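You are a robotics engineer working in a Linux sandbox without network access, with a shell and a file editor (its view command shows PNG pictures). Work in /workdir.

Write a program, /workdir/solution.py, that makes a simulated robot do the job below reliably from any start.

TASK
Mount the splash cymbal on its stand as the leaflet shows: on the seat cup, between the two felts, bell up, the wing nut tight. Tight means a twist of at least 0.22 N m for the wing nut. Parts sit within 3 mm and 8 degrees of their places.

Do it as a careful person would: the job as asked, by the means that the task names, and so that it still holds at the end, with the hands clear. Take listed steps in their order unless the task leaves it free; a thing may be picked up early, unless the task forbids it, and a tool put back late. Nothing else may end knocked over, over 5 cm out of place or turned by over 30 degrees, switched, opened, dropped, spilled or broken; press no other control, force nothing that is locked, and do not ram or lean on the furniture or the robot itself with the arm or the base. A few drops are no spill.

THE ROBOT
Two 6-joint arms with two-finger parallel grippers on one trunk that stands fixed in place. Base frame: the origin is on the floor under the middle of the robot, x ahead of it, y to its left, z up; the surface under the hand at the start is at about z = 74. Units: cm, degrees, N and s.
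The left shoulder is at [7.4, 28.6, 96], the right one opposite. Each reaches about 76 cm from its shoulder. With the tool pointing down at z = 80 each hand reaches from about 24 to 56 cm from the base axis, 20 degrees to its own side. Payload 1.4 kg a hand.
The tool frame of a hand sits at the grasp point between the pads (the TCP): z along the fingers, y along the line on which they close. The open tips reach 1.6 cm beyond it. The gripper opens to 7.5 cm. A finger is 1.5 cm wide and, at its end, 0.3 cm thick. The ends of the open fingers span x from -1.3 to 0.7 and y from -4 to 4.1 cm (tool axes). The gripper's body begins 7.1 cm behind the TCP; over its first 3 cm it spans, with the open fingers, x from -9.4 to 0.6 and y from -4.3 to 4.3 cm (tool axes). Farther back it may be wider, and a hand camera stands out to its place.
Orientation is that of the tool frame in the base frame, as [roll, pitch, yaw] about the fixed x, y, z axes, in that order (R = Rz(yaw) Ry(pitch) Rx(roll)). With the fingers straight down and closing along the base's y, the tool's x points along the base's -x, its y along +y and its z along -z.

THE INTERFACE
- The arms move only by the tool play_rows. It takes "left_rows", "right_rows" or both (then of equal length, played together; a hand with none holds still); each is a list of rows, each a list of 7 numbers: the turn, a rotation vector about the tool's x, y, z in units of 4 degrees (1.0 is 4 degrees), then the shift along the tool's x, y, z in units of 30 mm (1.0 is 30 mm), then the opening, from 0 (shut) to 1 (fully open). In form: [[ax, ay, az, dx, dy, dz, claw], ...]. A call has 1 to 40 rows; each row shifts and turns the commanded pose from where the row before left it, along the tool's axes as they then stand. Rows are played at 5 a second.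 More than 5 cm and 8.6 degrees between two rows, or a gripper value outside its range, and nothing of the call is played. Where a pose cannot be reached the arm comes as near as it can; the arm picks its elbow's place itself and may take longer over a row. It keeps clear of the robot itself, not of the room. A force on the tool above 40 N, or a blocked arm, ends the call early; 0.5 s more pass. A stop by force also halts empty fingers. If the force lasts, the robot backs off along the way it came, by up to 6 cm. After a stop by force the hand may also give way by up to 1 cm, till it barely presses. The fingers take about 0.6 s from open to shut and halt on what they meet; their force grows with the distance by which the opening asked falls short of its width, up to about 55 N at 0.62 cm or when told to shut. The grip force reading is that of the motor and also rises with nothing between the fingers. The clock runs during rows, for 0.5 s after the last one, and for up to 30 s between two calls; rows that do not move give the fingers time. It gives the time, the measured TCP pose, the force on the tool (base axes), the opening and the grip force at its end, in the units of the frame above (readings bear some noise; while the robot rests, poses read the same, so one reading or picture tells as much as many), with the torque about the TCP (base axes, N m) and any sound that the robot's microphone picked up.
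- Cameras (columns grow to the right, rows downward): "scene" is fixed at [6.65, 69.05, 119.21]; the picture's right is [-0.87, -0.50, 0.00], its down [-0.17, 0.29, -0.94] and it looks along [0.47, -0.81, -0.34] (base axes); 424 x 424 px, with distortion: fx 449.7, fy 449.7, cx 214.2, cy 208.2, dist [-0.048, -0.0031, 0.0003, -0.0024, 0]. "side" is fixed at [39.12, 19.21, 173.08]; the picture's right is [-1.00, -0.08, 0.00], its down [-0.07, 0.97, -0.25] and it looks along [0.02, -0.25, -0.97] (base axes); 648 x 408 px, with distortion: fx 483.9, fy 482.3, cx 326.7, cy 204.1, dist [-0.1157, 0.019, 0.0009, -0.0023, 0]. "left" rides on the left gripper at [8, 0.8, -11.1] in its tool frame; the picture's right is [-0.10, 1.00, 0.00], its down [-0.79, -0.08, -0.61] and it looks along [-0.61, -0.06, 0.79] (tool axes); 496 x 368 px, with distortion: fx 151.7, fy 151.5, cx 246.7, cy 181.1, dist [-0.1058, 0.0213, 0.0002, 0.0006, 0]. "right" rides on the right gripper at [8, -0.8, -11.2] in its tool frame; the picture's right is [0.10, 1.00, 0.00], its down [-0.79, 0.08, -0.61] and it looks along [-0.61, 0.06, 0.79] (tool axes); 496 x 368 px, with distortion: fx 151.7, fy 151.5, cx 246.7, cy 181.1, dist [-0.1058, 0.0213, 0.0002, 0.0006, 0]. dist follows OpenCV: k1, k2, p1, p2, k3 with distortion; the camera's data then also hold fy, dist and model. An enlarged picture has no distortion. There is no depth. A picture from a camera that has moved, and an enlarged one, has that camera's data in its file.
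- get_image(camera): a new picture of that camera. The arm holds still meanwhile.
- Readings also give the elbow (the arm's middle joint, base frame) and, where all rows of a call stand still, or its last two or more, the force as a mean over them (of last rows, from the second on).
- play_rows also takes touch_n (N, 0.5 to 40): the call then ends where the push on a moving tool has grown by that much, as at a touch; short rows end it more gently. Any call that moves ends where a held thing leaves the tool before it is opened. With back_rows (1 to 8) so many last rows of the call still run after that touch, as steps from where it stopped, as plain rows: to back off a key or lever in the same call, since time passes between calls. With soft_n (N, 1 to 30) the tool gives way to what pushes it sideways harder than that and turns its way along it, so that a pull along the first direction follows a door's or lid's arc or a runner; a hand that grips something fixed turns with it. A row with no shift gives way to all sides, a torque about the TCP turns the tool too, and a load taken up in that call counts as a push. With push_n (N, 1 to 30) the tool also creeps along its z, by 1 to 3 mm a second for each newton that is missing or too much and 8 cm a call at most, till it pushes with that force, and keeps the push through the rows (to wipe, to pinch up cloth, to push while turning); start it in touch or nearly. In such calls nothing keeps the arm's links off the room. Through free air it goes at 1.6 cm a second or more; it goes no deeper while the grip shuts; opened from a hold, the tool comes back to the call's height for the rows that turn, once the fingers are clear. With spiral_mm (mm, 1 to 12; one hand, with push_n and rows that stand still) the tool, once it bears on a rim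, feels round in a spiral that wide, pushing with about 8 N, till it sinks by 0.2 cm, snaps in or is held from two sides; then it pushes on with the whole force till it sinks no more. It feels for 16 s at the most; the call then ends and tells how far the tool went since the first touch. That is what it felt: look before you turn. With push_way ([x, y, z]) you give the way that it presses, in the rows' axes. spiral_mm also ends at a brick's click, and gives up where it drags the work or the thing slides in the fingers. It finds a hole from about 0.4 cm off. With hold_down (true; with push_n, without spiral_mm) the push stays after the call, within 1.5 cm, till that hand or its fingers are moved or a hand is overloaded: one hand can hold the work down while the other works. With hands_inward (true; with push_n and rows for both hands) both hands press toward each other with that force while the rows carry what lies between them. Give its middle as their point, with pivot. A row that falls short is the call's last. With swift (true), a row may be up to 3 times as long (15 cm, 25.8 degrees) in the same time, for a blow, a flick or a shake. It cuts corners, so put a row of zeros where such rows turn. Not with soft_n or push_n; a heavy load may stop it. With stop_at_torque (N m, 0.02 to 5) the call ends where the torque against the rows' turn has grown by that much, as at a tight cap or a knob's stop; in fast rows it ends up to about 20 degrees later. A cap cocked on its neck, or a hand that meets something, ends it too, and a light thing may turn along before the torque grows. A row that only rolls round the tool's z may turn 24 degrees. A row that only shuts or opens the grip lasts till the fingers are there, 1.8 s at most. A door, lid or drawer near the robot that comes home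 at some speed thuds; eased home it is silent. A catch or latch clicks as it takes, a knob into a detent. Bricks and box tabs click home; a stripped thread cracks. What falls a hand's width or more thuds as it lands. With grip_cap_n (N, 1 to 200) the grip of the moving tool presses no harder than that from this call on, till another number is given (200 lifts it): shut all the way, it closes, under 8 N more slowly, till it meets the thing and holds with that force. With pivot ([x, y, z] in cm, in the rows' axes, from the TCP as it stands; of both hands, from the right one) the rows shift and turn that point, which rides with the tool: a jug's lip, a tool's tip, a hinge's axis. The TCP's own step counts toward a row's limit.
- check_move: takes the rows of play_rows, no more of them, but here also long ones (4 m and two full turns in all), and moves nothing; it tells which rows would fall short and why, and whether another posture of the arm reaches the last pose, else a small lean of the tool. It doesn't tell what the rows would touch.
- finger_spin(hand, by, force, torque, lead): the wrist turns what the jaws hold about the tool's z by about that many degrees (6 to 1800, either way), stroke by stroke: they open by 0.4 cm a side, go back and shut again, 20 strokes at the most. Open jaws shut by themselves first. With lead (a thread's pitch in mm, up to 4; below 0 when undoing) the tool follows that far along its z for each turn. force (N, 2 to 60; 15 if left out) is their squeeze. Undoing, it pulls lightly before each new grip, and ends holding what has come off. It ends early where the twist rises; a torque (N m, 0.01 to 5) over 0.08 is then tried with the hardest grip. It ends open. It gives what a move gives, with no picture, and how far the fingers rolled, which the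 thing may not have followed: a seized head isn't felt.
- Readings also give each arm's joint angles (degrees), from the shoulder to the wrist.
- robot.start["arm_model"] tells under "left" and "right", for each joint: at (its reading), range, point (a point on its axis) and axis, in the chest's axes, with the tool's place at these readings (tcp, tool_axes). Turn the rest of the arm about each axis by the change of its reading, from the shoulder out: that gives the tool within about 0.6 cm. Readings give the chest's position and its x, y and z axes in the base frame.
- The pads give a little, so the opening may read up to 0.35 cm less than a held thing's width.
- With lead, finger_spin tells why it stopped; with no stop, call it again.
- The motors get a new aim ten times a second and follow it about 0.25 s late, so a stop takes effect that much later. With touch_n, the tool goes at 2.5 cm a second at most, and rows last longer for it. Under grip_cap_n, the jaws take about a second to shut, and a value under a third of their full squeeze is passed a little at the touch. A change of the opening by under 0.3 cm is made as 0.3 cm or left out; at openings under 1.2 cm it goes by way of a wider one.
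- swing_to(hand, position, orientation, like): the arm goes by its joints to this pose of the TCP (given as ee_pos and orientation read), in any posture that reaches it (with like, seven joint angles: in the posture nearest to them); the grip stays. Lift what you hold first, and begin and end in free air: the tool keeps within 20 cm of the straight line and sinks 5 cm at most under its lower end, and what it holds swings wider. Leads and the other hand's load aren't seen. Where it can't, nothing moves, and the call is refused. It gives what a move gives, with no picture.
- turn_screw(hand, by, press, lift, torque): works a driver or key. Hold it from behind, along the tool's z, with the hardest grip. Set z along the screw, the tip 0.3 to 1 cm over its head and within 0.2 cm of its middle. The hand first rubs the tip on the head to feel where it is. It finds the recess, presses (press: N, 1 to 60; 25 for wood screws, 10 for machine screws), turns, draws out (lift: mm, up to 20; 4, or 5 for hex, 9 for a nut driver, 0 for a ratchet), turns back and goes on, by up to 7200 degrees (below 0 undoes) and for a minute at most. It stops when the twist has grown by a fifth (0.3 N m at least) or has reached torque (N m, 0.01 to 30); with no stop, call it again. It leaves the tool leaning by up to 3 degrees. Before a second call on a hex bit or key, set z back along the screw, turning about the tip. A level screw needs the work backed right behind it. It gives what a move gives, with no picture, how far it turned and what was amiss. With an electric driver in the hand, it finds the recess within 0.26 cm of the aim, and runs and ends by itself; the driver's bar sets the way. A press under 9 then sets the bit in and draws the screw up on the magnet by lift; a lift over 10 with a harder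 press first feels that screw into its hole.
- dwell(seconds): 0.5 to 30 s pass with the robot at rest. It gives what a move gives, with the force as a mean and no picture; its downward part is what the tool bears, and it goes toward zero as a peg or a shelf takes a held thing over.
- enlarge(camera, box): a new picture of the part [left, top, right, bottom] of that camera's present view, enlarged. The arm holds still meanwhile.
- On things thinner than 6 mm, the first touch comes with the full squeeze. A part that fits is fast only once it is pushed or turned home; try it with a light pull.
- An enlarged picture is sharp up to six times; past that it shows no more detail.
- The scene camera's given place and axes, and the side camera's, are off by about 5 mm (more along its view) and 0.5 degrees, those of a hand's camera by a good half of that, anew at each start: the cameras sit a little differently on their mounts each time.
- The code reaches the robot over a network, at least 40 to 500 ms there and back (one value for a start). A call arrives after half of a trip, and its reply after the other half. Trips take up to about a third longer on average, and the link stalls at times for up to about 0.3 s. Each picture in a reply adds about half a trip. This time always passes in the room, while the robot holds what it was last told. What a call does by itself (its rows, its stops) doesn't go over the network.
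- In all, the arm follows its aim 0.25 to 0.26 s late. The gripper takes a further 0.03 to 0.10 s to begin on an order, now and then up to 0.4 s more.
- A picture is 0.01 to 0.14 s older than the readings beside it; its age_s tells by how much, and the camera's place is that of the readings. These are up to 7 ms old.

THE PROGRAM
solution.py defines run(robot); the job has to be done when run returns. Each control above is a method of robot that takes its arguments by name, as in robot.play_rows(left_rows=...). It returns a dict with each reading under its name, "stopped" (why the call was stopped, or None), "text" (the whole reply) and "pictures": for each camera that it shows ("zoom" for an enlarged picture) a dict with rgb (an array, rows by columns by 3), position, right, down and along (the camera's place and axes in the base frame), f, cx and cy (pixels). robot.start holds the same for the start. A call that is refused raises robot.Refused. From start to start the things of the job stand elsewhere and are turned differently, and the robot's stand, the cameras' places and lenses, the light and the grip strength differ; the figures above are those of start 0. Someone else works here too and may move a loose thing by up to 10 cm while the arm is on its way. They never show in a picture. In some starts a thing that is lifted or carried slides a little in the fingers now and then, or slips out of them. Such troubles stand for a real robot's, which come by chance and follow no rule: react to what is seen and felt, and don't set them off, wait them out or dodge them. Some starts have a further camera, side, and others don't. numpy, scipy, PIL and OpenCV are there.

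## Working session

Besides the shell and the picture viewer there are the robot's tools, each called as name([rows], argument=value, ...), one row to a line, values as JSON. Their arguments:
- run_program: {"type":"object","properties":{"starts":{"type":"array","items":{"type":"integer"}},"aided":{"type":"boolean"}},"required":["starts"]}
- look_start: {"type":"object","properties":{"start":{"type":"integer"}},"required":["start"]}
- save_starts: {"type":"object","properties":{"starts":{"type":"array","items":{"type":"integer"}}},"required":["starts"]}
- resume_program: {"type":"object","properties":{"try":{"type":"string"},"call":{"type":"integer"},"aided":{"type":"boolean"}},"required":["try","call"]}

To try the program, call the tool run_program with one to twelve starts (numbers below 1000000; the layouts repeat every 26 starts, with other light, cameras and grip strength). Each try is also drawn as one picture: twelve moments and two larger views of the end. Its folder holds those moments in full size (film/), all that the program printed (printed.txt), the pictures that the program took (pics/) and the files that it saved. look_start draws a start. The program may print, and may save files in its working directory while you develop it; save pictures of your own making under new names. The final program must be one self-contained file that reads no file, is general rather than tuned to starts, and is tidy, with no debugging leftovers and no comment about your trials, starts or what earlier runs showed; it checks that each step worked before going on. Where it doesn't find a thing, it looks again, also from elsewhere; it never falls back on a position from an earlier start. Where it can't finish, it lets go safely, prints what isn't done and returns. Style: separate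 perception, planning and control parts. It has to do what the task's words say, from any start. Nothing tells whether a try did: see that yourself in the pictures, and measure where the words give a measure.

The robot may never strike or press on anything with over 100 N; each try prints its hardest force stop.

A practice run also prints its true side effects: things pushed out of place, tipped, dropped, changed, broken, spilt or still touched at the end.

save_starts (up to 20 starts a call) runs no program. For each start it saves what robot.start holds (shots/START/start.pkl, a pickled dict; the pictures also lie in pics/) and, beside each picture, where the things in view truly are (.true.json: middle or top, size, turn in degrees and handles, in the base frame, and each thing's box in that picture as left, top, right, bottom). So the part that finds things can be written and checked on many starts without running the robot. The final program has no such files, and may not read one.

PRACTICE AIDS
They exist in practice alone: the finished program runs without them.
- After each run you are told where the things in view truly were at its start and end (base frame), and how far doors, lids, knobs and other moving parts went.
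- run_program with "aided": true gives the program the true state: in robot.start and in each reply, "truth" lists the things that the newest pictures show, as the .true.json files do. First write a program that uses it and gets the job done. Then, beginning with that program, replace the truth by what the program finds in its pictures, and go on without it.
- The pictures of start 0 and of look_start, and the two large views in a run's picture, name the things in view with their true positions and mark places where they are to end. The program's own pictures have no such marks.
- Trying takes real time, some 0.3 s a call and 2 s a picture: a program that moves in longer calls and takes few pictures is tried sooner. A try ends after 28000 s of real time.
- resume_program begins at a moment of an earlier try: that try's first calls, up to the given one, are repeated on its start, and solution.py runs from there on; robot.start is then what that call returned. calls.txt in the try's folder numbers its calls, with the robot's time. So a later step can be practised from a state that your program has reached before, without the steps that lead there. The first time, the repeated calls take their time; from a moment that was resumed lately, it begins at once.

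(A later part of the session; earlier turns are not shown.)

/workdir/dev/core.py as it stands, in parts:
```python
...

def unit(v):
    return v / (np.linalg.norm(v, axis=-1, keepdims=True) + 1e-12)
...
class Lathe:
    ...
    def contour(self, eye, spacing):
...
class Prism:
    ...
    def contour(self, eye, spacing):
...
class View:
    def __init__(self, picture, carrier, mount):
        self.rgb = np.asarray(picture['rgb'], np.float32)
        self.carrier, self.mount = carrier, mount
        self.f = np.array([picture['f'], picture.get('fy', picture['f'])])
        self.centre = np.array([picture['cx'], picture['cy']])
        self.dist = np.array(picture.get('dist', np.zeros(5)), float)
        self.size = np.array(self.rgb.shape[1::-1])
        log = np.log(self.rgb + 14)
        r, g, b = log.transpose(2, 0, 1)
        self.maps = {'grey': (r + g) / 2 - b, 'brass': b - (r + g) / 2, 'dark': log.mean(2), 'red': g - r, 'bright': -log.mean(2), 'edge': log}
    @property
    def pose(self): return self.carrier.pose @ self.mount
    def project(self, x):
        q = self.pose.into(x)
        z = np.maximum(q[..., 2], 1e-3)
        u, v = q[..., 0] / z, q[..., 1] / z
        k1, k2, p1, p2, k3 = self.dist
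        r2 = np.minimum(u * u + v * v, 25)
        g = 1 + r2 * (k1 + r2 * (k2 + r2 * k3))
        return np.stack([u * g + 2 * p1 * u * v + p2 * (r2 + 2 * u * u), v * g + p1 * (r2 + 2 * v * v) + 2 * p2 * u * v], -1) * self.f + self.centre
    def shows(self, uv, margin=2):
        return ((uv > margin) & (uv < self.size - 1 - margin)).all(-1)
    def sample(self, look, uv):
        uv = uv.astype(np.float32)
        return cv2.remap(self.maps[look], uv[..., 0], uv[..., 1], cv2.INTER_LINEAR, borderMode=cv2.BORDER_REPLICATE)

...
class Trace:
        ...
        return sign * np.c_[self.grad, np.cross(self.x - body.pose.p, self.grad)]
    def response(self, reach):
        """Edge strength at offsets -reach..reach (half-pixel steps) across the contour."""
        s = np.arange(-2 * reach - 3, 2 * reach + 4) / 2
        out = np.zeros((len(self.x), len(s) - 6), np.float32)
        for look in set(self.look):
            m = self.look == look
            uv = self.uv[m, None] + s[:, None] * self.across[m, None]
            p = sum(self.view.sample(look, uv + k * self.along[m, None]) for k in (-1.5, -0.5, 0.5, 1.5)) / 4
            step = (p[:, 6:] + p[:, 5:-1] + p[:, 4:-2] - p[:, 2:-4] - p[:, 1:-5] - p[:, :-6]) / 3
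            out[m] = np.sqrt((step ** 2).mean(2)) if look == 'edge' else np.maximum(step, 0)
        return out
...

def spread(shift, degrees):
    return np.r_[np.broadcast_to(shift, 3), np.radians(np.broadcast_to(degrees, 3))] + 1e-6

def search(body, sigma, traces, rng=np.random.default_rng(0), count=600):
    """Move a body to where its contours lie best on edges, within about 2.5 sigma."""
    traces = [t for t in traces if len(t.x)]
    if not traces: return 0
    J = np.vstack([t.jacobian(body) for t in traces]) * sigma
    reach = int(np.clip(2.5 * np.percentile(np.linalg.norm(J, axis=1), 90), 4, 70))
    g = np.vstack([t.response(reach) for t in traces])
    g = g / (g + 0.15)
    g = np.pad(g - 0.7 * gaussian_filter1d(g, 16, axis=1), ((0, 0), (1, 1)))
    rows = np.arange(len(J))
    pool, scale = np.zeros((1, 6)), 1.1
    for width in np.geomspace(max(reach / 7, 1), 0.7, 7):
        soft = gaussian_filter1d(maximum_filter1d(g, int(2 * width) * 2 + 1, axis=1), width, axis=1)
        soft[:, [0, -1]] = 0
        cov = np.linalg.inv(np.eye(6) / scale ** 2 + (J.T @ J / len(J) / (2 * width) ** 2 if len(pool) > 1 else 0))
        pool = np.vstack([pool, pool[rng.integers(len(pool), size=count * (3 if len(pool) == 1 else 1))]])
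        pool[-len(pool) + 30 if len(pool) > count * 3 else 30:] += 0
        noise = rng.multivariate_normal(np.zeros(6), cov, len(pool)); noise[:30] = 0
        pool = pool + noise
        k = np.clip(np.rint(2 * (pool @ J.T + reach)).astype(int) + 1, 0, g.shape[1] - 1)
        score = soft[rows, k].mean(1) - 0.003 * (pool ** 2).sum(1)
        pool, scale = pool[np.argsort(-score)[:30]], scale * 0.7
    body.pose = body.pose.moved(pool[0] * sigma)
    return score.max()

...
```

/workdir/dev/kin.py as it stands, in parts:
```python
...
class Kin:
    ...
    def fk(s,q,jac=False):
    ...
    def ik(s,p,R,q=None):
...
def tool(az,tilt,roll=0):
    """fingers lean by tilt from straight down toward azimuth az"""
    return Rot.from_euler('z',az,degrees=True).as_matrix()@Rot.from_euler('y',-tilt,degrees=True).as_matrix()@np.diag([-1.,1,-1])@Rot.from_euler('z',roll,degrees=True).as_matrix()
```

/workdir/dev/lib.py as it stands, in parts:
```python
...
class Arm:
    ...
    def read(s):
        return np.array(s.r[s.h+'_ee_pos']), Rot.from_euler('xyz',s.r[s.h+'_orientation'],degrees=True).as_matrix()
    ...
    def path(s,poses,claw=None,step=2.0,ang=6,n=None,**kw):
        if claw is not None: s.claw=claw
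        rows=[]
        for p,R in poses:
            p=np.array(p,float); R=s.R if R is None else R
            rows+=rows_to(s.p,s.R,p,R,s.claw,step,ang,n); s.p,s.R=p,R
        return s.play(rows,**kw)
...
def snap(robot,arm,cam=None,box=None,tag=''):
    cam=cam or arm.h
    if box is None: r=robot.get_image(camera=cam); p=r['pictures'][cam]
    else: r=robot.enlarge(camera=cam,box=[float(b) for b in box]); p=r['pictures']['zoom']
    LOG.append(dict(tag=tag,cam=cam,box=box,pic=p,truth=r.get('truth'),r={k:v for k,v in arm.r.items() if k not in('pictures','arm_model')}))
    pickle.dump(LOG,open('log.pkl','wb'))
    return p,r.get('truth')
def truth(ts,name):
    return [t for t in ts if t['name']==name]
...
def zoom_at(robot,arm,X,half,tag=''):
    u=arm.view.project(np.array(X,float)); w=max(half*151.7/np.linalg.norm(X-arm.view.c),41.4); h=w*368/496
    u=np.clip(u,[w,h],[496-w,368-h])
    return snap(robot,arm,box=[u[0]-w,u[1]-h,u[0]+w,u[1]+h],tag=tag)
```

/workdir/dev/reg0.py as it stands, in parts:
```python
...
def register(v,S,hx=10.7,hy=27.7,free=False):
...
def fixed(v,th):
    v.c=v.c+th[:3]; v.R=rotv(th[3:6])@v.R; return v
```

View /workdir/pics/m.png

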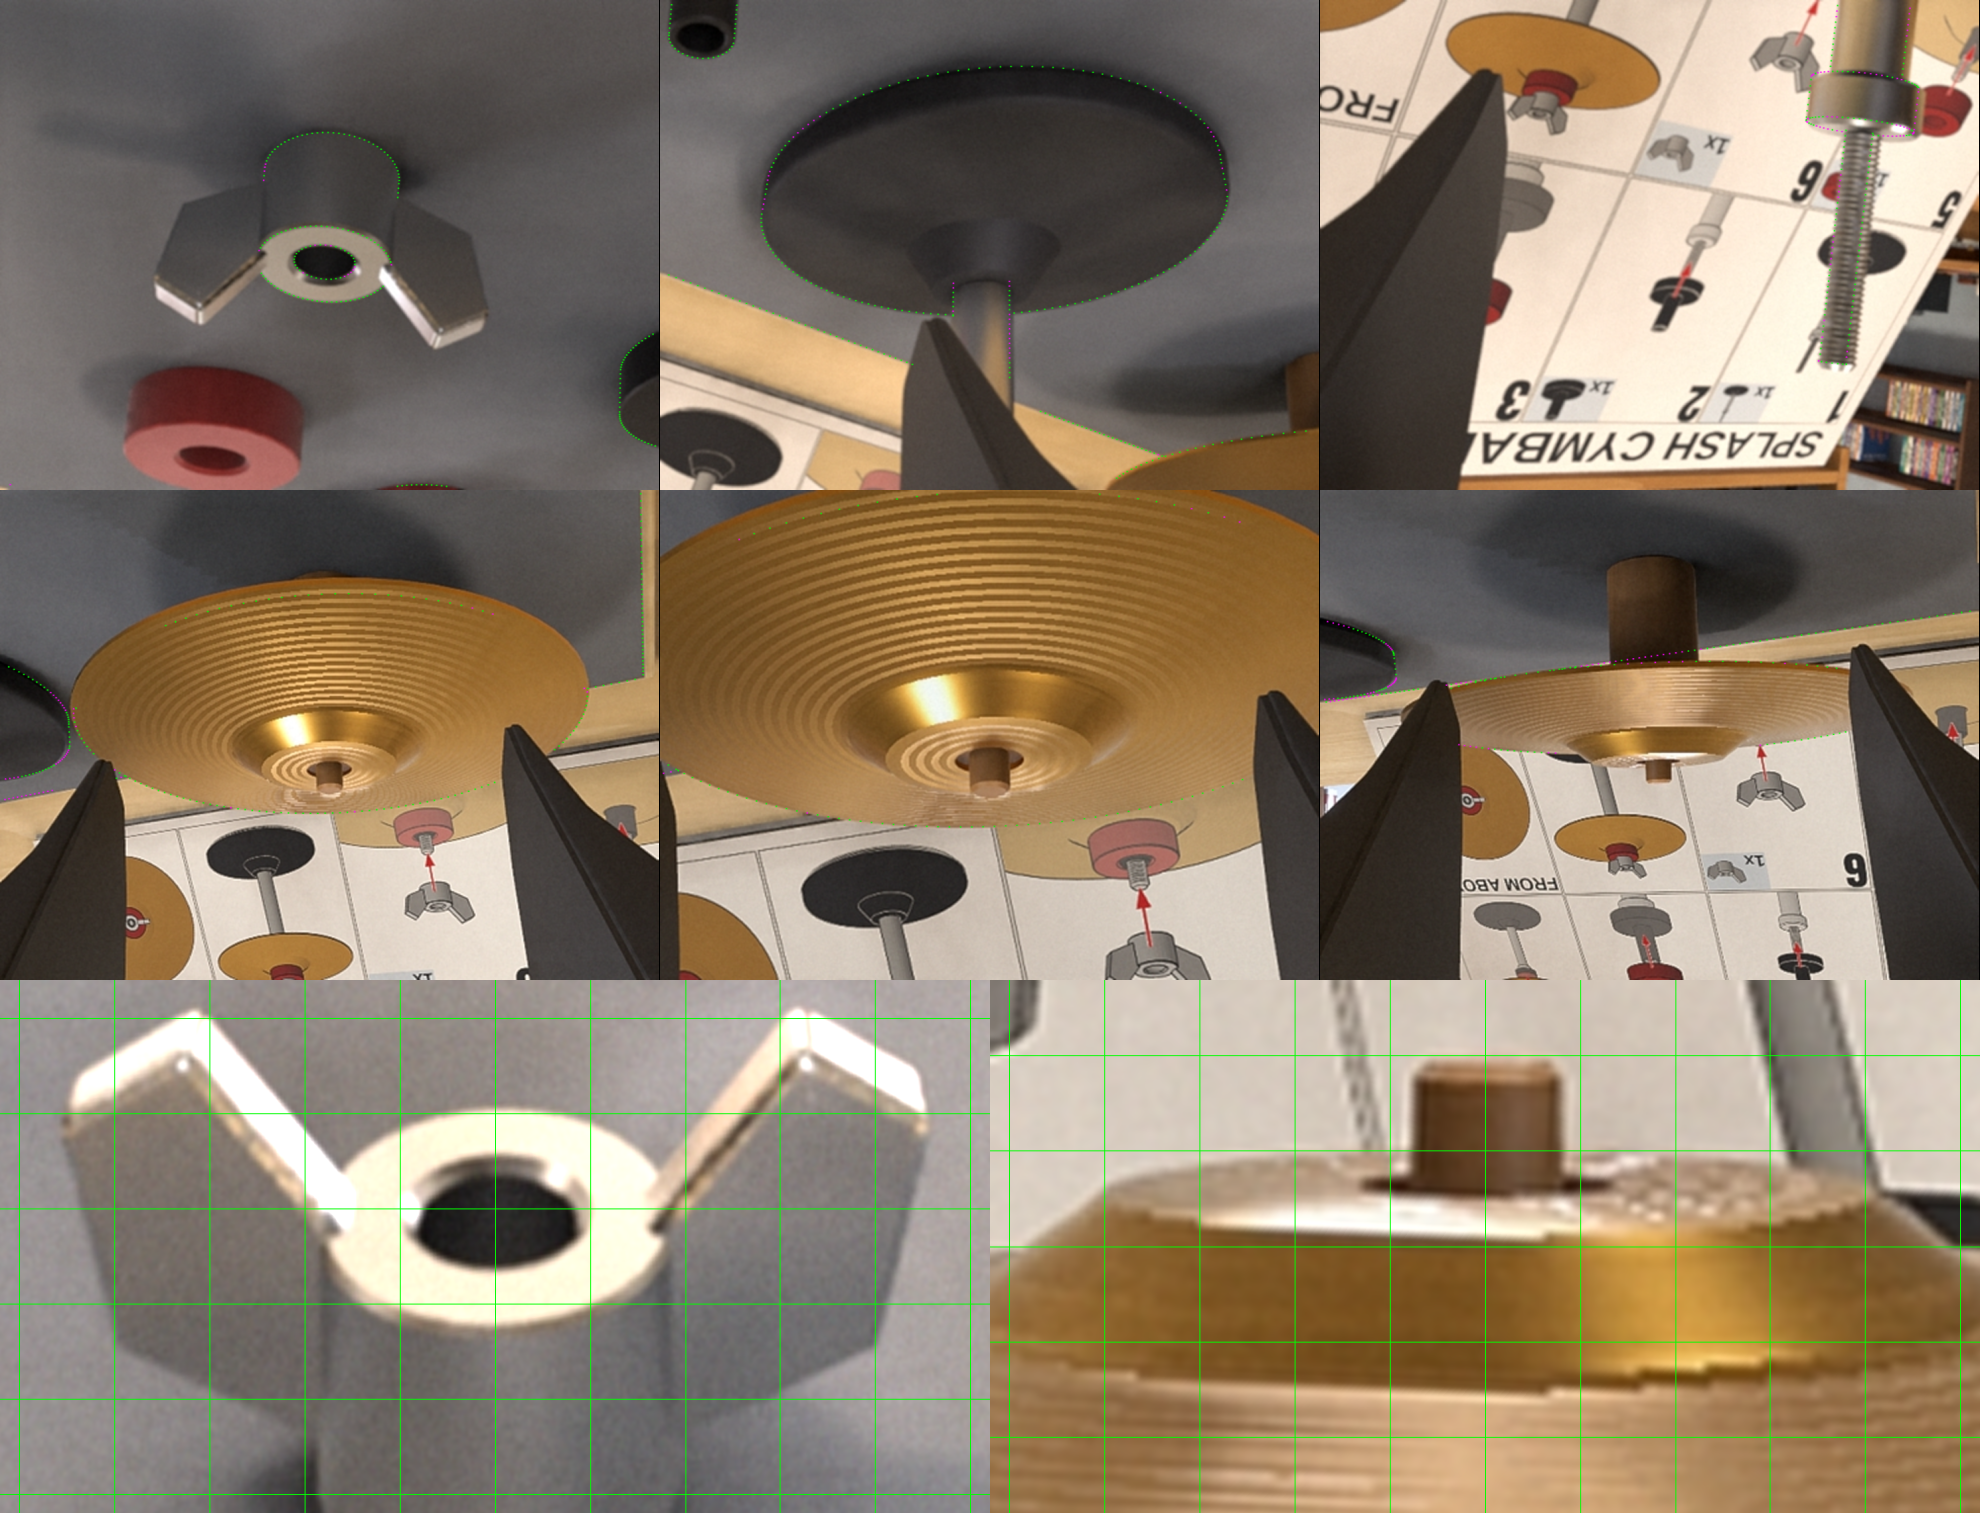

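```bash
cd /workdir/dev; cat > reach.py <<'EOF'
from kin import *
import pickle
np.set_printoptions(precision=0,suppress=True,linewidth=200)
st=pickle.load(open('../shots/1/start.pkl','rb'))
K=Kin(st,'right');L=Kin(st,'left')
def best(k,p,R):
    b=None
    for s in ([0,40,80,0,90,0],[0,70,90,-50,90,90],[0,70,90,-50,90,-90],[0,70,60,0,30,0],[0,70,60,0,150,0]):
        q=np.radians(s); q[0]=0.3
        q,e=k.ik(np.array(p,float),R,q)
        if e<.01:
            m=np.degrees(np.minimum(q-k.lim[:,0],k.lim[:,1]-q).min())
            if b is None or m>b[0]: b=(m,np.degrees(q))
    return b
if __name__=='__main__':
  for Y in [(45,15),(50,10),(50,25),(40,25),(40,15)]:
    for roll in (90,-90):
      for pitch in (0,8):
        s=f'pick {Y} roll {roll} down {pitch}: '
        for az in range(-105,1,15):
            p=np.array([*Y,80.8])-6.3*np.array([np.cos(np.radians(az)),np.sin(np.radians(az)),0])
            b=best(L,p,tool(az,90-pitch,roll)); s+=f' {az}:'+('--' if b is None else f'{b[0]:.0f}')
        print(s)
  for Y in [(45,-3),(50,-8),(50,7),(40,7)]:
    for roll in (90,-90):
      for z in (93,89):
        s=f'place {Y} roll {roll} z {z}: '
        for az in range(-120,1,15):
            p=np.array([*Y,z])-6.3*np.array([np.cos(np.radians(az)),np.sin(np.radians(az)),0])
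            b=best(L,p,tool(az,97,roll)); s+=f' {az}:'+('--' if b is None else f'{b[0]:.0f}')
        print(s)
  print(best(L,[42,21,80.8],tool(-60,85,90)),best(L,[42,21,80.8],tool(-60,85,-90)))
  for Y,z in [((45,-3),94),((50,2),94),((45,7),94),((50,7),94),((35,-14),76),((45,-29),76),((55,-9),76)]:
    for tilt in (0,20,35,45,-35):
        s=f'right {Y} z {z} tilt {tilt}: '
        for az in range(-90,151,15):
            b=best(K,[*Y,z],tool(az,tilt)); s+='' if b is None else f' {az}:{b[0]:.0f}'
        print(s)
EOF
time python3 reach.py
```

```text
pick (45, 15) roll 90 down 0:  -105:-- -90:-- -75:-- -60:-- -45:-- -30:-- -15:-- 0:--
pick (45, 15) roll 90 down 8:  -105:-- -90:-- -75:-- -60:-- -45:-- -30:-- -15:-- 0:--
pick (45, 15) roll -90 down 0:  -105:-- -90:-- -75:-- -60:-- -45:-- -30:-- -15:-- 0:--
pick (45, 15) roll -90 down 8:  -105:-- -90:-- -75:6 -60:14 -45:-- -30:-- -15:-- 0:--
pick (50, 10) roll 90 down 0:  -105:-- -90:-- -75:-- -60:-- -45:-- -30:-- -15:-- 0:--
pick (50, 10) roll 90 down 8:  -105:-- -90:-- -75:-- -60:-- -45:-- -30:-- -15:-- 0:--
pick (50, 10) roll -90 down 0:  -105:-- -90:-- -75:3 -60:-- -45:-- -30:-- -15:-- 0:--
pick (50, 10) roll -90 down 8:  -105:-- -90:7 -75:11 -60:13 -45:-- -30:-- -15:-- 0:--
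pick (50, 25) roll 90 down 0:  -105:-- -90:-- -75:-- -60:-- -45:-- -30:-- -15:-- 0:--
pick (50, 25) roll 90 down 8:  -105:-- -90:-- -75:-- -60:-- -45:-- -30:-- -15:-- 0:--
pick (50, 25) roll -90 down 0:  -105:-- -90:-- -75:-- -60:-- -45:-- -30:-- -15:-- 0:--
pick (50, 25) roll -90 down 8:  -105:-- -90:-- -75:-- -60:7 -45:14 -30:-- -15:-- 0:--
pick (40, 25) roll 90 down 0:  -105:-- -90:-- -75:-- -60:2 -45:-- -30:-- -15:-- 0:--
pick (40, 25) roll 90 down 8:  -105:-- -90:-- -75:6 -60:-- -45:-- -30:-- -15:-- 0:--
pick (40, 25) roll -90 down 0:  -105:-- -90:-- -75:-- -60:-- -45:-- -30:-- -15:-- 0:--
pick (40, 25) roll -90 down 8:  -105:-- -90:-- -75:-- -60:6 -45:11 -30:-- -15:-- 0:--
pick (40, 15) roll 90 down 0:  -105:-- -90:-- -75:-- -60:-- -45:-- -30:-- -15:-- 0:--
pick (40, 15) roll 90 down 8:  -105:-- -90:0 -75:-- -60:-- -45:-- -30:-- -15:-- 0:--
pick (40, 15) roll -90 down 0:  -105:-- -90:-- -75:-- -60:-- -45:-- -30:-- -15:-- 0:--
pick (40, 15) roll -90 down 8:  -105:-- -90:1 -75:6 -60:7 -45:-- -30:-- -15:-- 0:--
place (45, -3) roll 90 z 93:  -120:-- -105:-- -90:-- -75:-- -60:-- -45:-- -30:-- -15:-- 0:--
place (45, -3) roll 90 z 89:  -120:-- -105:-- -90:-- -75:-- -60:-- -45:-- -30:-- -15:-- 0:--
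place (45, -3) roll -90 z 93:  -120:-- -105:-- -90:-- -75:-- -60:-- -45:-- -30:-- -15:-- 0:--
place (45, -3) roll -90 z 89:  -120:-- -105:-- -90:-- -75:-- -60:-- -45:-- -30:-- -15:-- 0:--
place (50, -8) roll 90 z 93:  -120:-- -105:-- -90:-- -75:-- -60:-- -45:-- -30:-- -15:2 0:6
place (50, -8) roll 90 z 89:  -120:-- -105:-- -90:-- -75:-- -60:-- -45:-- -30:-- -15:-- 0:2
place (50, -8) roll -90 z 93:  -120:-- -105:-- -90:6 -75:5 -60:-- -45:-- -30:-- -15:-- 0:--
place (50, -8) roll -90 z 89:  -120:-- -105:-- -90:3 -75:0 -60:-- -45:-- -30:-- -15:-- 0:--
place (50, 7) roll 90 z 93:  -120:-- -105:-- -90:-- -75:-- -60:-- -45:-- -30:-- -15:-- 0:--
place (50, 7) roll 90 z 89:  -120:-- -105:-- -90:-- -75:-- -60:-- -45:-- -30:-- -15:-- 0:--
place (50, 7) roll -90 z 93:  -120:-- -105:-- -90:-- -75:-- -60:-- -45:-- -30:-- -15:-- 0:--
place (50, 7) roll -90 z 89:  -120:-- -105:-- -90:-- -75:-- -60:-- -45:-- -30:-- -15:-- 0:--
place (40, 7) roll 90 z 93:  -120:-- -105:-- -90:-- -75:-- -60:-- -45:-- -30:-- -15:-- 0:--
place (40, 7) roll 90 z 89:  -120:-- -105:-- -90:-- -75:-- -60:-- -45:-- -30:-- -15:-- 0:--
place (40, 7) roll -90 z 93:  -120:-- -105:-- -90:-- -75:-- -60:-- -45:-- -30:-- -15:-- 0:--
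place (40, 7) roll -90 z 89:  -120:-- -105:-- -90:-- -75:-- -60:-- -45:-- -30:-- -15:-- 0:--
None (np.float64(2.9848771490701322), array([-14.,  59., 133., -85.,  17.,  74.]))
right (45, -3) z 94 tilt 0:  -75:3 135:0 150:4
right (45, -3) z 94 tilt 20:  -45:2 -30:11 -15:18 0:24 15:27 30:29 45:29 60:26 75:22 90:16 105:8
right (45, -3) z 94 tilt 35:  -45:5 -30:23 -15:37 0:47 15:53 30:56 45:55 60:51 75:43 90:32 105:17
right (45, -3) z 94 tilt 45:  -45:6 -30:30 -15:48 0:60 15:70 30:71 45:72 60:67 75:56 90:42 105:21
right (45, -3) z 94 tilt -35:  -90:5 -75:22 135:9 150:17
right (50, 2) z 94 tilt 0: 
right (50, 2) z 94 tilt 20: 
right (50, 2) z 94 tilt 35:  -15:19 0:34 15:43 30:46 45:46 60:41 75:32 90:14
right (50, 2) z 94 tilt 45:  -15:37 0:53 15:62 30:67 45:66 60:61 75:50 90:33
right (50, 2) z 94 tilt -35:  -90:0 -75:5 150:13
right (45, 7) z 94 tilt 0: 
right (45, 7) z 94 tilt 20: 
right (45, 7) z 94 tilt 35:  -15:10 0:30 15:41 30:46 45:48 60:45 75:39 90:27
right (45, 7) z 94 tilt 45:  -15:27 0:47 15:59 30:66 45:68 60:65 75:57 90:44 105:22
right (45, 7) z 94 tilt -35:  -75:10
right (50, 7) z 94 tilt 0: 
right (50, 7) z 94 tilt 20: 
right (50, 7) z 94 tilt 35:  15:31 30:38 45:39 60:34 75:19
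right (50, 7) z 94 tilt 45:  0:43 15:55 30:61 45:62 60:58 75:48 90:29
right (50, 7) z 94 tilt -35: 
right (35, -14) z 76 tilt 0:  -90:6 -75:22 -60:37 -45:51 -30:56 -15:54 0:54 15:53 30:53 45:53 60:54 75:55 90:56 105:49 120:35 135:19 150:4
right (35, -14) z 76 tilt 20:  -75:10 -60:26 -45:42 -30:51 -15:48 0:47 15:45 30:45 45:46 60:47 75:49 90:51 105:40 120:24 135:8
right (35, -14) z 76 tilt 35:  -75:0 -60:17 -45:35 -30:44 -15:38 0:33 15:30 30:29 45:30 60:33 75:38 90:45 105:32 120:14
right (35, -14) z 76 tilt 45:  -60:9 -45:29 -30:41 -15:32 0:25 15:21 30:20 45:22 60:26 75:33 90:42 105:26 120:6
right (35, -14) z 76 tilt -35:  -90:21 -75:39 -60:47 -45:34 -30:22 -15:13 0:6 15:2 30:0 45:2 60:7 75:15 90:24 105:35 120:49 135:37 150:18
right (45, -29) z 76 tilt 0:  -90:33 -75:48 -60:47 -45:46 -30:45 -15:44 0:43 15:44 30:44 45:45 60:47 75:48 90:36 105:21 120:5
right (45, -29) z 76 tilt 20:  -90:24 -75:40 -60:56 -45:65 -30:63 -15:62 0:61 15:62 30:63 45:65 60:59 75:43 90:27 105:11
right (45, -29) z 76 tilt 35:  -90:16 -75:34 -60:52 -45:54 -30:48 -15:45 0:44 15:45 30:48 45:52 60:56 75:38 90:19 105:2
right (45, -29) z 76 tilt 45:  -90:9 -75:29 -60:45 -45:47 -30:40 -15:36 0:34 15:35 30:39 45:46 60:46 75:33 90:13
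right (45, -29) z 76 tilt -35:  -90:42 -75:26 -60:11 60:8 75:23 90:39 105:35 120:17
right (55, -9) z 76 tilt 0:  -90:9 -75:16 120:15 135:11
right (55, -9) z 76 tilt 20:  -60:17 -45:28 -30:37 -15:44 0:48 15:50 30:50 45:48 60:44 75:38 90:29 105:18
right (55, -9) z 76 tilt 35:  -60:17 -45:40 -30:57 -15:63 0:66 15:67 30:67 45:66 60:64 75:58 90:42 105:20
right (55, -9) z 76 tilt 45:  -60:13 -45:44 -30:50 -15:58 0:69 15:70 30:70 45:69 60:59 75:50 90:45 105:17
right (55, -9) z 76 tilt -35:  -90:17 -75:11 135:19
real	0m39.636s
user	0m39.779s
sys	0m0.028s
```

```bash
cd /workdir; python3 - <<'EOF'
import re
s=open('dev/core.py').read()
a=s.index('    def response(self, reach):'); b=s.index('def spread(')
s=s[:a]+'''    def colours(self, s):
        """Colours at the offsets s across the contour, smoothed along it."""
        uv = self.uv[:, None] + s[..., None] * self.across[:, None]
        span = np.clip(self.view.f[0] / 220, 1.2, 3.6)
        return np.mean([self.view.sample(uv + k * self.along[:, None]) for k in np.linspace(-span, span, 5)], axis=0)
    def response(self, reach):
        """Edge strength at offsets -reach..reach (half-pixel steps) across the contour."""
        p = np.log(self.colours(np.arange(-2 * reach - 3, 2 * reach + 4) / 2) + 14)
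        step = (p[:, 6:] + p[:, 5:-1] + p[:, 4:-2] - p[:, 2:-4] - p[:, 1:-5] - p[:, :-6]) / 3
        out = np.sqrt((step ** 2).mean(2))
        for look, weights in LOOKS.items():
            out[self.look == look] = np.maximum(step[self.look == look] @ weights, 0)
        return out
    def edges(self, reach):
        g = self.response(reach + 2)
        s = np.arange(g.shape[1]) / 2 - reach - 2
        g = g * ((g >= maximum_filter1d(g, 5, axis=1)) & (abs(s) <= reach))
        k = (np.sqrt(g) * np.exp(-(s / reach) ** 2)).argmax(1)
        offset, top = s[k], g[np.arange(len(k)), k]
        for _ in range(2):
            p = self.colours(offset[:, None] + np.linspace(-2, 2, 9)) ** GAMMA
            jump = p[:, -1] - p[:, 0]
            share = np.einsum('nsc,nc->ns', p - p[:, :1], jump) / ((jump ** 2).sum(1, keepdims=True) + 1e-6)
            offset = offset + np.clip(2 - (share.sum(1) - 0.5) / 2, -0.6, 0.6)
        return offset, np.clip((top - 0.02) / 0.12, 0, 1)

'''+s[b:]
a=s.index('        log = np.log(self.rgb + 14)'); b=s.index('    @property\n    def pose')
s=s[:a]+s[b:]
s=s.replace("def sample(self, look, uv):","def sample(self, uv):").replace("self.maps[look]","self.rgb")
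s=s.replace("def unit(v):","GAMMA = 1.0\nLOOKS = {'grey': np.array([0.5, 0.5, -1]), 'brass': np.array([-0.5, -0.5, 1]), 'dark': np.ones(3) / 3, 'red': np.array([-1.0, 1, 0])}\ndef unit(v):",1)
s=s.replace("        pool[-len(pool) + 30 if len(pool) > count * 3 else 30:] += 0\n","")
open('dev/core.py','w').write(s)
EOF
cat > solution.py <<'EOF'
import sys; sys.path.insert(0,'/workdir/dev')
from lib import *
def jmove(arm,p,R,claw=None):
    q0,_=arm.kin.ik(arm.p,arm.R,arm.q()); q1,e=arm.kin.ik(np.array(p,float),R,q0)
    if e>.01: print('unreach',p,e); return
    n=int(max(np.degrees(abs(q1-q0).max())/4,np.linalg.norm(p-arm.p)/2))+2
    arm.path([arm.kin.fk(q0+(q1-q0)*s) for s in np.linspace(0,1,n+1)[1:]],claw=claw,n=1)
def run(robot):
    T=robot.start['truth']; S=np.array(truth(T,'cymbal stand')[0]['centre']); top=np.array([S[0],S[1],91.8])
    R=Arm(robot,'right');L=Arm(robot,'left')
    C=np.array(truth(T,'seat cup')[0]['centre']);N=np.array(truth(T,'wing nut')[0]['centre']);Y=np.array(truth(T,'splash cymbal')[0]['centre'])
    Fs=[np.array(t['centre']) for t in truth(T,'cymbal felt')]
    def shots(a,tag,*zs):
        p,_=snap(robot,a,tag=tag); a.view=View(p); fixed(a.view,register(a.view,np.array([S[0],S[1],74.9]))[0])
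        for X,h in zs: zoom_at(robot,a,X,h,tag)
    for a,s in ((L,1),(R,-1)):
        jmove(a,[30,18*s,99],tool(-10*s,18)); shots(a,'survey'); snap(robot,a,box=[186,135,310,227],tag='fingers')
    a=R.az(top)
    jmove(R,top+[0,0,4],tool(a,35)); shots(R,'rod',(top-[0,0,2.5],4),(top-[0,0,9],11))
    jmove(R,top+[0,0,4],tool(a-30,40)); shots(R,'rod',(top-[0,0,2.5],4),(top-[0,0,9],11))
    jmove(R,N+[-3,0,19],tool(10,25))
    jmove(R,N+[-1,0,6],tool(20,35)); shots(R,'nut',(N,3.5),(C,3.5),(S-[0,0,7],8))
    jmove(R,Fs[0]+[-1,0,6.5],tool(15,35)); shots(R,'felt',(Fs[0],3.5),(S-[0,0,7],8))
    jmove(R,[33,-25,98],tool(0,25))
    a=L.az(top)
    jmove(L,top+[-7,16,7],tool(-10,30)); shots(L,'obs',(top-[0,0,2.5],4),(top-[0,0,9],11),(Y,9))
    jmove(L,Y+[-7,5,7],tool(-20,30)); shots(L,'cym',(Y,10),(S-[0,0,7],8))
    jmove(L,Y+[6,14,8],tool(-60,75,-90),claw=0.4); shots(L,'cym',(Y,10),(S-[0,0,2],12))
    snap(robot,R,cam='scene')
EOF
```

```text
(no output)
```

run_program(starts=[0,1,2,3,4,5,6,7,8,9,10,11], aided=true)

```text
start 0: the program ran to its end; ended at 40 s after 39 calls; force stops 0; side effects: none; picture: runs/006_start0/film.png
truly, at the start (base frame, cm): seat cup middle [40.5, -15.5, 76.7], turned -90.0 degrees; cymbal felt middle [50.0, -15.5, 75.5], turned -90.0 degrees; splash cymbal middle [45.0, 15.0, 80.4], turned -90.0 degrees; cymbal felt middle [47.8, -22.2, 75.5], turned -54.0 degrees; wing nut middle [40.0, -24.0, 76.1], turned -65.0 degrees; cymbal stand middle [45.0, -3.0, 83.3], turned -90.0 degrees; grey parts board middle [45.0, -3.0, 77.8], turned -90.0 degrees
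truly, at the end (base frame, cm): seat cup middle [40.5, -15.5, 76.7], turned -90.0 degrees; cymbal felt middle [50.0, -15.5, 75.5], turned -90.0 degrees; splash cymbal middle [45.0, 15.0, 80.4], turned -90.0 degrees; cymbal felt middle [47.8, -22.2, 75.5], turned -54.0 degrees; wing nut middle [40.0, -24.0, 76.1], turned -65.0 degrees; leaflet middle [72.9, 7.7, 87.3], turned -91.0 degrees; cymbal stand middle [45.0, -3.0, 83.3], turned -90.0 degrees; grey parts board middle [45.0, -3.0, 77.8], turned -90.0 degrees; label feeder middle [45.6, 64.0, 77.7], turned -90.0 degrees

start 1: the program ran to its end; ended at 37 s after 39 calls; force stops 0; side effects: none; picture: runs/006_start1/film.png
truly, at the start (base frame, cm): seat cup middle [45.5, -15.5, 76.7], turned -90.0 degrees; cymbal felt middle [55.1, -17.3, 75.5], turned 28.0 degrees; splash cymbal middle [50.0, 15.0, 80.4], turned -90.0 degrees; cymbal felt middle [54.0, -24.0, 75.5], turned -90.0 degrees; wing nut middle [45.0, -24.0, 76.1], turned -65.0 degrees; cymbal stand middle [50.0, -3.0, 83.3], turned -90.0 degrees; grey parts board middle [50.0, -3.0, 77.8], turned -90.0 degrees
truly, at the end (base frame, cm): seat cup middle [45.5, -15.5, 76.7], turned -90.0 degrees; cymbal felt middle [55.1, -17.3, 75.5], turned 28.0 degrees; splash cymbal middle [50.0, 15.0, 80.4], turned -90.0 degrees; cymbal felt middle [54.0, -24.0, 75.5], turned -90.0 degrees; wing nut middle [45.0, -24.0, 76.1], turned -65.0 degrees; leaflet middle [76.8, 2.6, 87.3], turned -91.0 degrees; cymbal stand middle [50.0, -3.0, 83.3], turned -90.0 degrees; grey parts board middle [50.0, -3.0, 77.8], turned -90.0 degrees; label feeder middle [50.6, 64.0, 77.7], turned -90.0 degrees; address label middle [46.3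, 64.0, 81.5], turned -90.0 degrees

start 2: the program ran to its end; ended at 55 s after 39 calls; force stops 0; side effects: none; picture: runs/006_start2/film.png
truly, at the start (base frame, cm): seat cup middle [45.5, -10.5, 76.7], turned -90.0 degrees; cymbal felt middle [55.3, -8.7, 75.5], turned 7.0 degrees; splash cymbal middle [50.0, 20.0, 80.4], turned -90.0 degrees; cymbal felt middle [52.5, -18.6, 75.5], turned 59.0 degrees; wing nut middle [45.0, -19.0, 76.1], turned -65.0 degrees; cymbal stand middle [50.0, 2.0, 83.3], turned -90.0 degrees; grey parts board middle [50.0, 2.0, 77.8], turned -90.0 degrees
truly, at the end (base frame, cm): seat cup middle [45.5, -10.5, 76.7], turned -90.0 degrees; cymbal felt middle [55.3, -8.7, 75.5], turned 7.0 degrees; splash cymbal middle [50.0, 20.0, 80.4], turned -90.0 degrees; cymbal felt middle [52.5, -18.6, 75.5], turned 59.0 degrees; wing nut middle [50.1, -21.8, 76.1], turned -90.0 degrees; cymbal stand middle [50.0, 2.0, 83.3], turned -90.0 degrees; grey parts board middle [50.0, 2.0, 77.8], turned -90.0 degrees; label feeder middle [50.6, 69.0, 77.7], turned -90.0 degrees; address label middle [46.3, 69.0, 81.5], turned -90.0 degrees; leaflet middle [84.4, 0.0, 87.3], turned -106.0 degrees

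start 3: the program ran to its end; ended at 33 s after 39 calls; force stops 0; side effects: none; picture: runs/006_start3/film.png
truly, at the start (base frame, cm): seat cup middle [41.7, -10.3, 76.7], turned -16.0 degrees; cymbal felt middle [50.0, -10.5, 75.5], turned -90.0 degrees; splash cymbal middle [45.0, 20.0, 80.4], turned -90.0 degrees; cymbal felt middle [49.0, -19.0, 75.5], turned -90.0 degrees; wing nut middle [40.0, -19.0, 76.1], turned -65.0 degrees; cymbal stand middle [45.0, 2.0, 83.3], turned -90.0 degrees; grey parts board middle [45.0, 2.0, 77.8], turned -90.0 degrees
truly, at the end (base frame, cm): seat cup middle [41.7, -10.3, 76.7], turned -16.0 degrees; cymbal felt middle [50.0, -10.5, 75.5], turned -90.0 degrees; splash cymbal middle [45.0, 20.0, 80.4], turned -90.0 degrees; cymbal felt middle [49.0, -19.0, 75.5], turned -90.0 degrees; wing nut middle [40.0, -19.0, 76.1], turned -65.0 degrees; cymbal stand middle [45.0, 2.0, 83.3], turned -90.0 degrees; grey parts board middle [45.0, 2.0, 77.8], turned -90.0 degrees; label feeder middle [45.6, 69.0, 77.7], turned -90.0 degrees; leaflet middle [78.9, 7.5, 87.3], turned -108.0 degrees; address label middle [41.3, 69.0, 81.5], turned -90.0 degrees

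start 4: the program ran to its end; ended at 35 s after 39 calls; force stops 0; side effects: none; picture: runs/006_start4/film.png
truly, at the start (base frame, cm): seat cup middle [39.7, -7.1, 76.7], turned -104.0 degrees; cymbal felt middle [50.0, -5.5, 75.5], turned -90.0 degrees; splash cymbal middle [45.0, 25.0, 80.4], turned -90.0 degrees; cymbal felt middle [47.3, -12.1, 75.5], turned 96.0 degrees; wing nut middle [40.0, -14.0, 76.1], turned -65.0 degrees; cymbal stand middle [45.0, 7.0, 83.3], turned -90.0 degrees; grey parts board middle [45.0, 7.0, 77.8], turned -90.0 degrees
truly, at the end (base frame, cm): seat cup middle [39.7, -7.1, 76.7], turned -104.0 degrees; cymbal felt middle [50.0, -5.5, 75.5], turned -90.0 degrees; splash cymbal middle [45.0, 25.0, 80.4], turned -90.0 degrees; cymbal felt middle [47.3, -12.1, 75.5], turned 96.0 degrees; wing nut middle [40.0, -14.0, 76.1], turned -65.0 degrees; leaflet middle [75.4, 16.0, 87.3], turned -77.0 degrees; cymbal stand middle [45.0, 7.0, 83.3], turned -90.0 degrees; grey parts board middle [45.0, 7.0, 77.8], turned -90.0 degrees; label feeder middle [45.6, 74.0, 77.7], turned -90.0 degrees; address label middle [41.3, 74.0, 81.5], turned -90.0 degrees

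start 5: the program ran to its end; ended at 39 s after 39 calls; force stops 0; side effects: none; picture: runs/006_start5/film.png
truly, at the start (base frame, cm): seat cup middle [35.5, -5.5, 76.7], turned -90.0 degrees; cymbal felt middle [45.0, -5.5, 75.5], turned -90.0 degrees; splash cymbal middle [40.0, 25.0, 80.4], turned -90.0 degrees; cymbal felt middle [42.5, -11.6, 75.5], turned -135.0 degrees; wing nut middle [35.0, -14.0, 76.1], turned -65.0 degrees; cymbal stand middle [40.0, 7.0, 83.3], turned -90.0 degrees; grey parts board middle [40.0, 7.0, 77.8], turned -90.0 degrees; leaflet middle [69.8, 8.9, 87.3], turned -87.0 degrees
truly, at the end (base frame, cm): seat cup middle [35.5, -5.5, 76.7], turned -90.0 degrees; cymbal felt middle [45.0, -5.5, 75.5], turned -90.0 degrees; splash cymbal middle [40.0, 25.0, 80.4], turned -90.0 degrees; cymbal felt middle [42.5, -11.6, 75.5], turned -135.0 degrees; wing nut middle [35.0, -14.0, 76.1], turned -65.0 degrees; cymbal stand middle [40.0, 7.0, 83.3], turned -90.0 degrees; grey parts board middle [40.0, 7.0, 77.8], turned -90.0 degrees; label feeder middle [40.6, 74.0, 77.7], turned -90.0 degrees; address label middle [36.3, 74.0, 81.5], turned -90.0 degrees; leaflet middle [69.8, 8.9, 87.3], turned -87.0 degrees
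   !! None ['right hand out of reach, approached as far as the arm can: row 7 (row 7: the arm would meet the other arm; short by 0.1 cm and 4.0 degrees)']

start 6: the program ran to its end; ended at 34 s after 39 calls; force stops 0; side effects: none; picture: runs/006_start6/film.png
truly, at the start (base frame, cm): seat cup middle [37.0, -6.3, 76.7], turned -19.0 degrees; cymbal felt middle [45.0, -5.5, 75.5], turned -90.0 degrees; splash cymbal middle [40.0, 25.0, 80.4], turned -90.0 degrees; cymbal felt middle [42.6, -15.4, 75.5], turned 73.0 degrees; wing nut middle [35.0, -14.0, 76.1], turned -65.0 degrees; cymbal stand middle [40.0, 7.0, 83.3], turned -90.0 degrees; grey parts board middle [40.0, 7.0, 77.8], turned -90.0 degrees
truly, at the end (base frame, cm): seat cup middle [37.0, -6.3, 76.7], turned -19.0 degrees; cymbal felt middle [45.0, -5.5, 75.5], turned -90.0 degrees; splash cymbal middle [40.0, 25.0, 80.4], turned -90.0 degrees; cymbal felt middle [42.6, -15.4, 75.5], turned 73.0 degrees; wing nut middle [35.0, -14.0, 76.1], turned -65.0 degrees; cymbal stand middle [40.0, 7.0, 83.3], turned -90.0 degrees; grey parts board middle [40.0, 7.0, 77.8], turned -90.0 degrees; label feeder middle [40.6, 74.0, 77.7], turned -90.0 degrees; address label middle [36.3, 74.0, 81.5], turned -90.0 degrees
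   !! None ['right hand out of reach, approached as far as the arm can: row 7 (row 7: the arm would meet the other arm; short by 0.1 cm and 3.0 degrees)']

start 7: the program ran to its end; ended at 44 s after 39 calls; force stops 0; side effects: none; picture: runs/006_start7/film.png
truly, at the start (base frame, cm): seat cup middle [41.4, -6.7, 76.7], turned 14.0 degrees; cymbal felt middle [50.0, -5.5, 75.5], turned -90.0 degrees; splash cymbal middle [45.0, 25.0, 80.4], turned -90.0 degrees; cymbal felt middle [50.8, -12.1, 75.5], turned -4.0 degrees; wing nut middle [40.0, -14.0, 76.1], turned -65.0 degrees; cymbal stand middle [45.0, 7.0, 83.3], turned -90.0 degrees; grey parts board middle [45.0, 7.0, 77.8], turned -90.0 degrees
truly, at the end (base frame, cm): seat cup middle [41.4, -6.7, 76.7], turned 14.0 degrees; cymbal felt middle [50.0, -5.5, 75.5], turned -90.0 degrees; splash cymbal middle [45.0, 25.0, 80.4], turned -90.0 degrees; cymbal felt middle [50.8, -12.1, 75.5], turned -4.0 degrees; wing nut middle [40.0, -14.0, 76.1], turned -65.0 degrees; cymbal stand middle [45.0, 7.0, 83.3], turned -90.0 degrees; grey parts board middle [45.0, 7.0, 77.8], turned -90.0 degrees; label feeder middle [45.6, 74.0, 77.7], turned -90.0 degrees; address label middle [41.3, 74.0, 81.5], turned -90.0 degrees

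start 8: the program ran to its end; ended at 37 s after 39 calls; force stops 0; side effects: none; picture: runs/006_start8/film.png
truly, at the start (base frame, cm): seat cup middle [41.3, -10.6, 76.7], turned 149.0 degrees; cymbal felt middle [50.0, -10.5, 75.5], turned -90.0 degrees; splash cymbal middle [45.0, 20.0, 80.4], turned -90.0 degrees; cymbal felt middle [49.0, -19.0, 75.5], turned -90.0 degrees; wing nut middle [40.9, -21.1, 75.8], turned -122.0 degrees; cymbal stand middle [45.0, 2.0, 83.3], turned -90.0 degrees; grey parts board middle [45.0, 2.0, 77.8], turned -90.0 degrees
truly, at the end (base frame, cm): seat cup middle [41.3, -10.6, 76.7], turned 149.0 degrees; cymbal felt middle [50.0, -10.5, 75.5], turned -90.0 degrees; splash cymbal middle [45.0, 20.0, 80.4], turned -90.0 degrees; cymbal felt middle [49.0, -19.0, 75.5], turned -90.0 degrees; wing nut middle [40.9, -21.1, 75.8], turned -122.0 degrees; cymbal stand middle [45.0, 2.0, 83.3], turned -90.0 degrees; grey parts board middle [45.0, 2.0, 77.8], turned -90.0 degrees; label feeder middle [45.6, 69.0, 77.7], turned -90.0 degrees; address label middle [41.3, 69.0, 81.5], turned -90.0 degrees

start 9: the program ran to its end; ended at 48 s after 39 calls; force stops 0; side effects: none; picture: runs/006_start9/film.png
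truly, at the start (base frame, cm): seat cup middle [45.5, -10.5, 76.7], turned -90.0 degrees; cymbal felt middle [55.0, -10.5, 75.5], turned -90.0 degrees; splash cymbal middle [50.0, 20.0, 80.4], turned -90.0 degrees; cymbal felt middle [52.2, -18.7, 75.5], turned -63.0 degrees; wing nut middle [45.0, -19.0, 76.1], turned -65.0 degrees; cymbal stand middle [50.0, 2.0, 83.3], turned -90.0 degrees; grey parts board middle [50.0, 2.0, 77.8], turned -90.0 degrees
truly, at the end (base frame, cm): seat cup middle [45.5, -10.5, 76.7], turned -90.0 degrees; cymbal felt middle [55.0, -10.5, 75.5], turned -90.0 degrees; splash cymbal middle [50.0, 20.0, 80.4], turned -90.0 degrees; cymbal felt middle [52.2, -18.7, 75.5], turned -63.0 degrees; wing nut middle [45.0, -19.0, 76.1], turned -65.0 degrees; cymbal stand middle [50.0, 2.0, 83.3], turned -90.0 degrees; grey parts board middle [50.0, 2.0, 77.8], turned -90.0 degrees; address label middle [46.3, 69.0, 81.5], turned -90.0 degrees; label feeder middle [50.6, 69.0, 77.7], turned -90.0 degrees

start 10: the program ran to its end; ended at 41 s after 39 calls; force stops 0; side effects: none; picture: runs/006_start10/film.png
truly, at the start (base frame, cm): seat cup middle [40.5, -15.5, 76.7], turned -90.0 degrees; cymbal felt middle [50.0, -15.5, 75.5], turned -90.0 degrees; splash cymbal middle [45.0, 15.0, 80.4], turned -90.0 degrees; cymbal felt middle [49.0, -24.0, 75.5], turned -90.0 degrees; wing nut middle [40.5, -23.4, 75.8], turned 112.0 degrees; cymbal stand middle [45.0, -3.0, 83.3], turned -90.0 degrees; grey parts board middle [45.0, -3.0, 77.8], turned -90.0 degrees
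truly, at the end (base frame, cm): seat cup middle [40.5, -15.5, 76.7], turned -90.0 degrees; cymbal felt middle [50.0, -15.5, 75.5], turned -90.0 degrees; splash cymbal middle [45.0, 15.0, 80.4], turned -90.0 degrees; cymbal felt middle [49.0, -24.0, 75.5], turned -90.0 degrees; wing nut middle [40.5, -23.4, 75.8], turned 112.0 degrees; cymbal stand middle [45.0, -3.0, 83.3], turned -90.0 degrees; grey parts board middle [45.0, -3.0, 77.8], turned -90.0 degrees; leaflet middle [78.8, 6.5, 87.3], turned -89.0 degrees; label feeder middle [45.6, 64.0, 77.7], turned -90.0 degrees; address label middle [41.3, 64.0, 81.5], turned -90.0 degrees

start 11: the program ran to its end; ended at 34 s after 39 calls; force stops 0; side effects: none; picture: runs/006_start11/film.png
truly, at the start (base frame, cm): seat cup middle [44.3, -19.3, 76.7], turned -155.0 degrees; cymbal felt middle [55.0, -20.5, 75.5], turned -90.0 degrees; splash cymbal middle [50.0, 10.0, 80.4], turned -90.0 degrees; cymbal felt middle [54.0, -29.0, 75.5], turned -90.0 degrees; wing nut middle [45.0, -29.0, 76.1], turned -65.0 degrees; cymbal stand middle [50.0, -8.0, 83.3], turned -90.0 degrees; grey parts board middle [50.0, -8.0, 77.8], turned -90.0 degrees
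truly, at the end (base frame, cm): seat cup middle [44.3, -19.3, 76.7], turned -155.0 degrees; cymbal felt middle [55.0, -20.5, 75.5], turned -90.0 degrees; splash cymbal middle [50.0, 10.0, 80.4], turned -90.0 degrees; cymbal felt middle [54.0, -29.0, 75.5], turned -90.0 degrees; wing nut middle [45.0, -29.0, 76.1], turned -65.0 degrees; cymbal stand middle [50.0, -8.0, 83.3], turned -90.0 degrees; grey parts board middle [50.0, -8.0, 77.8], turned -90.0 degrees; address label middle [46.3, 59.0, 81.5], turned -90.0 degrees; label feeder middle [50.6, 59.0, 77.7], turned -90.0 degrees; leaflet middle [84.8, -8.4, 87.3], turned -102.0 degrees
```

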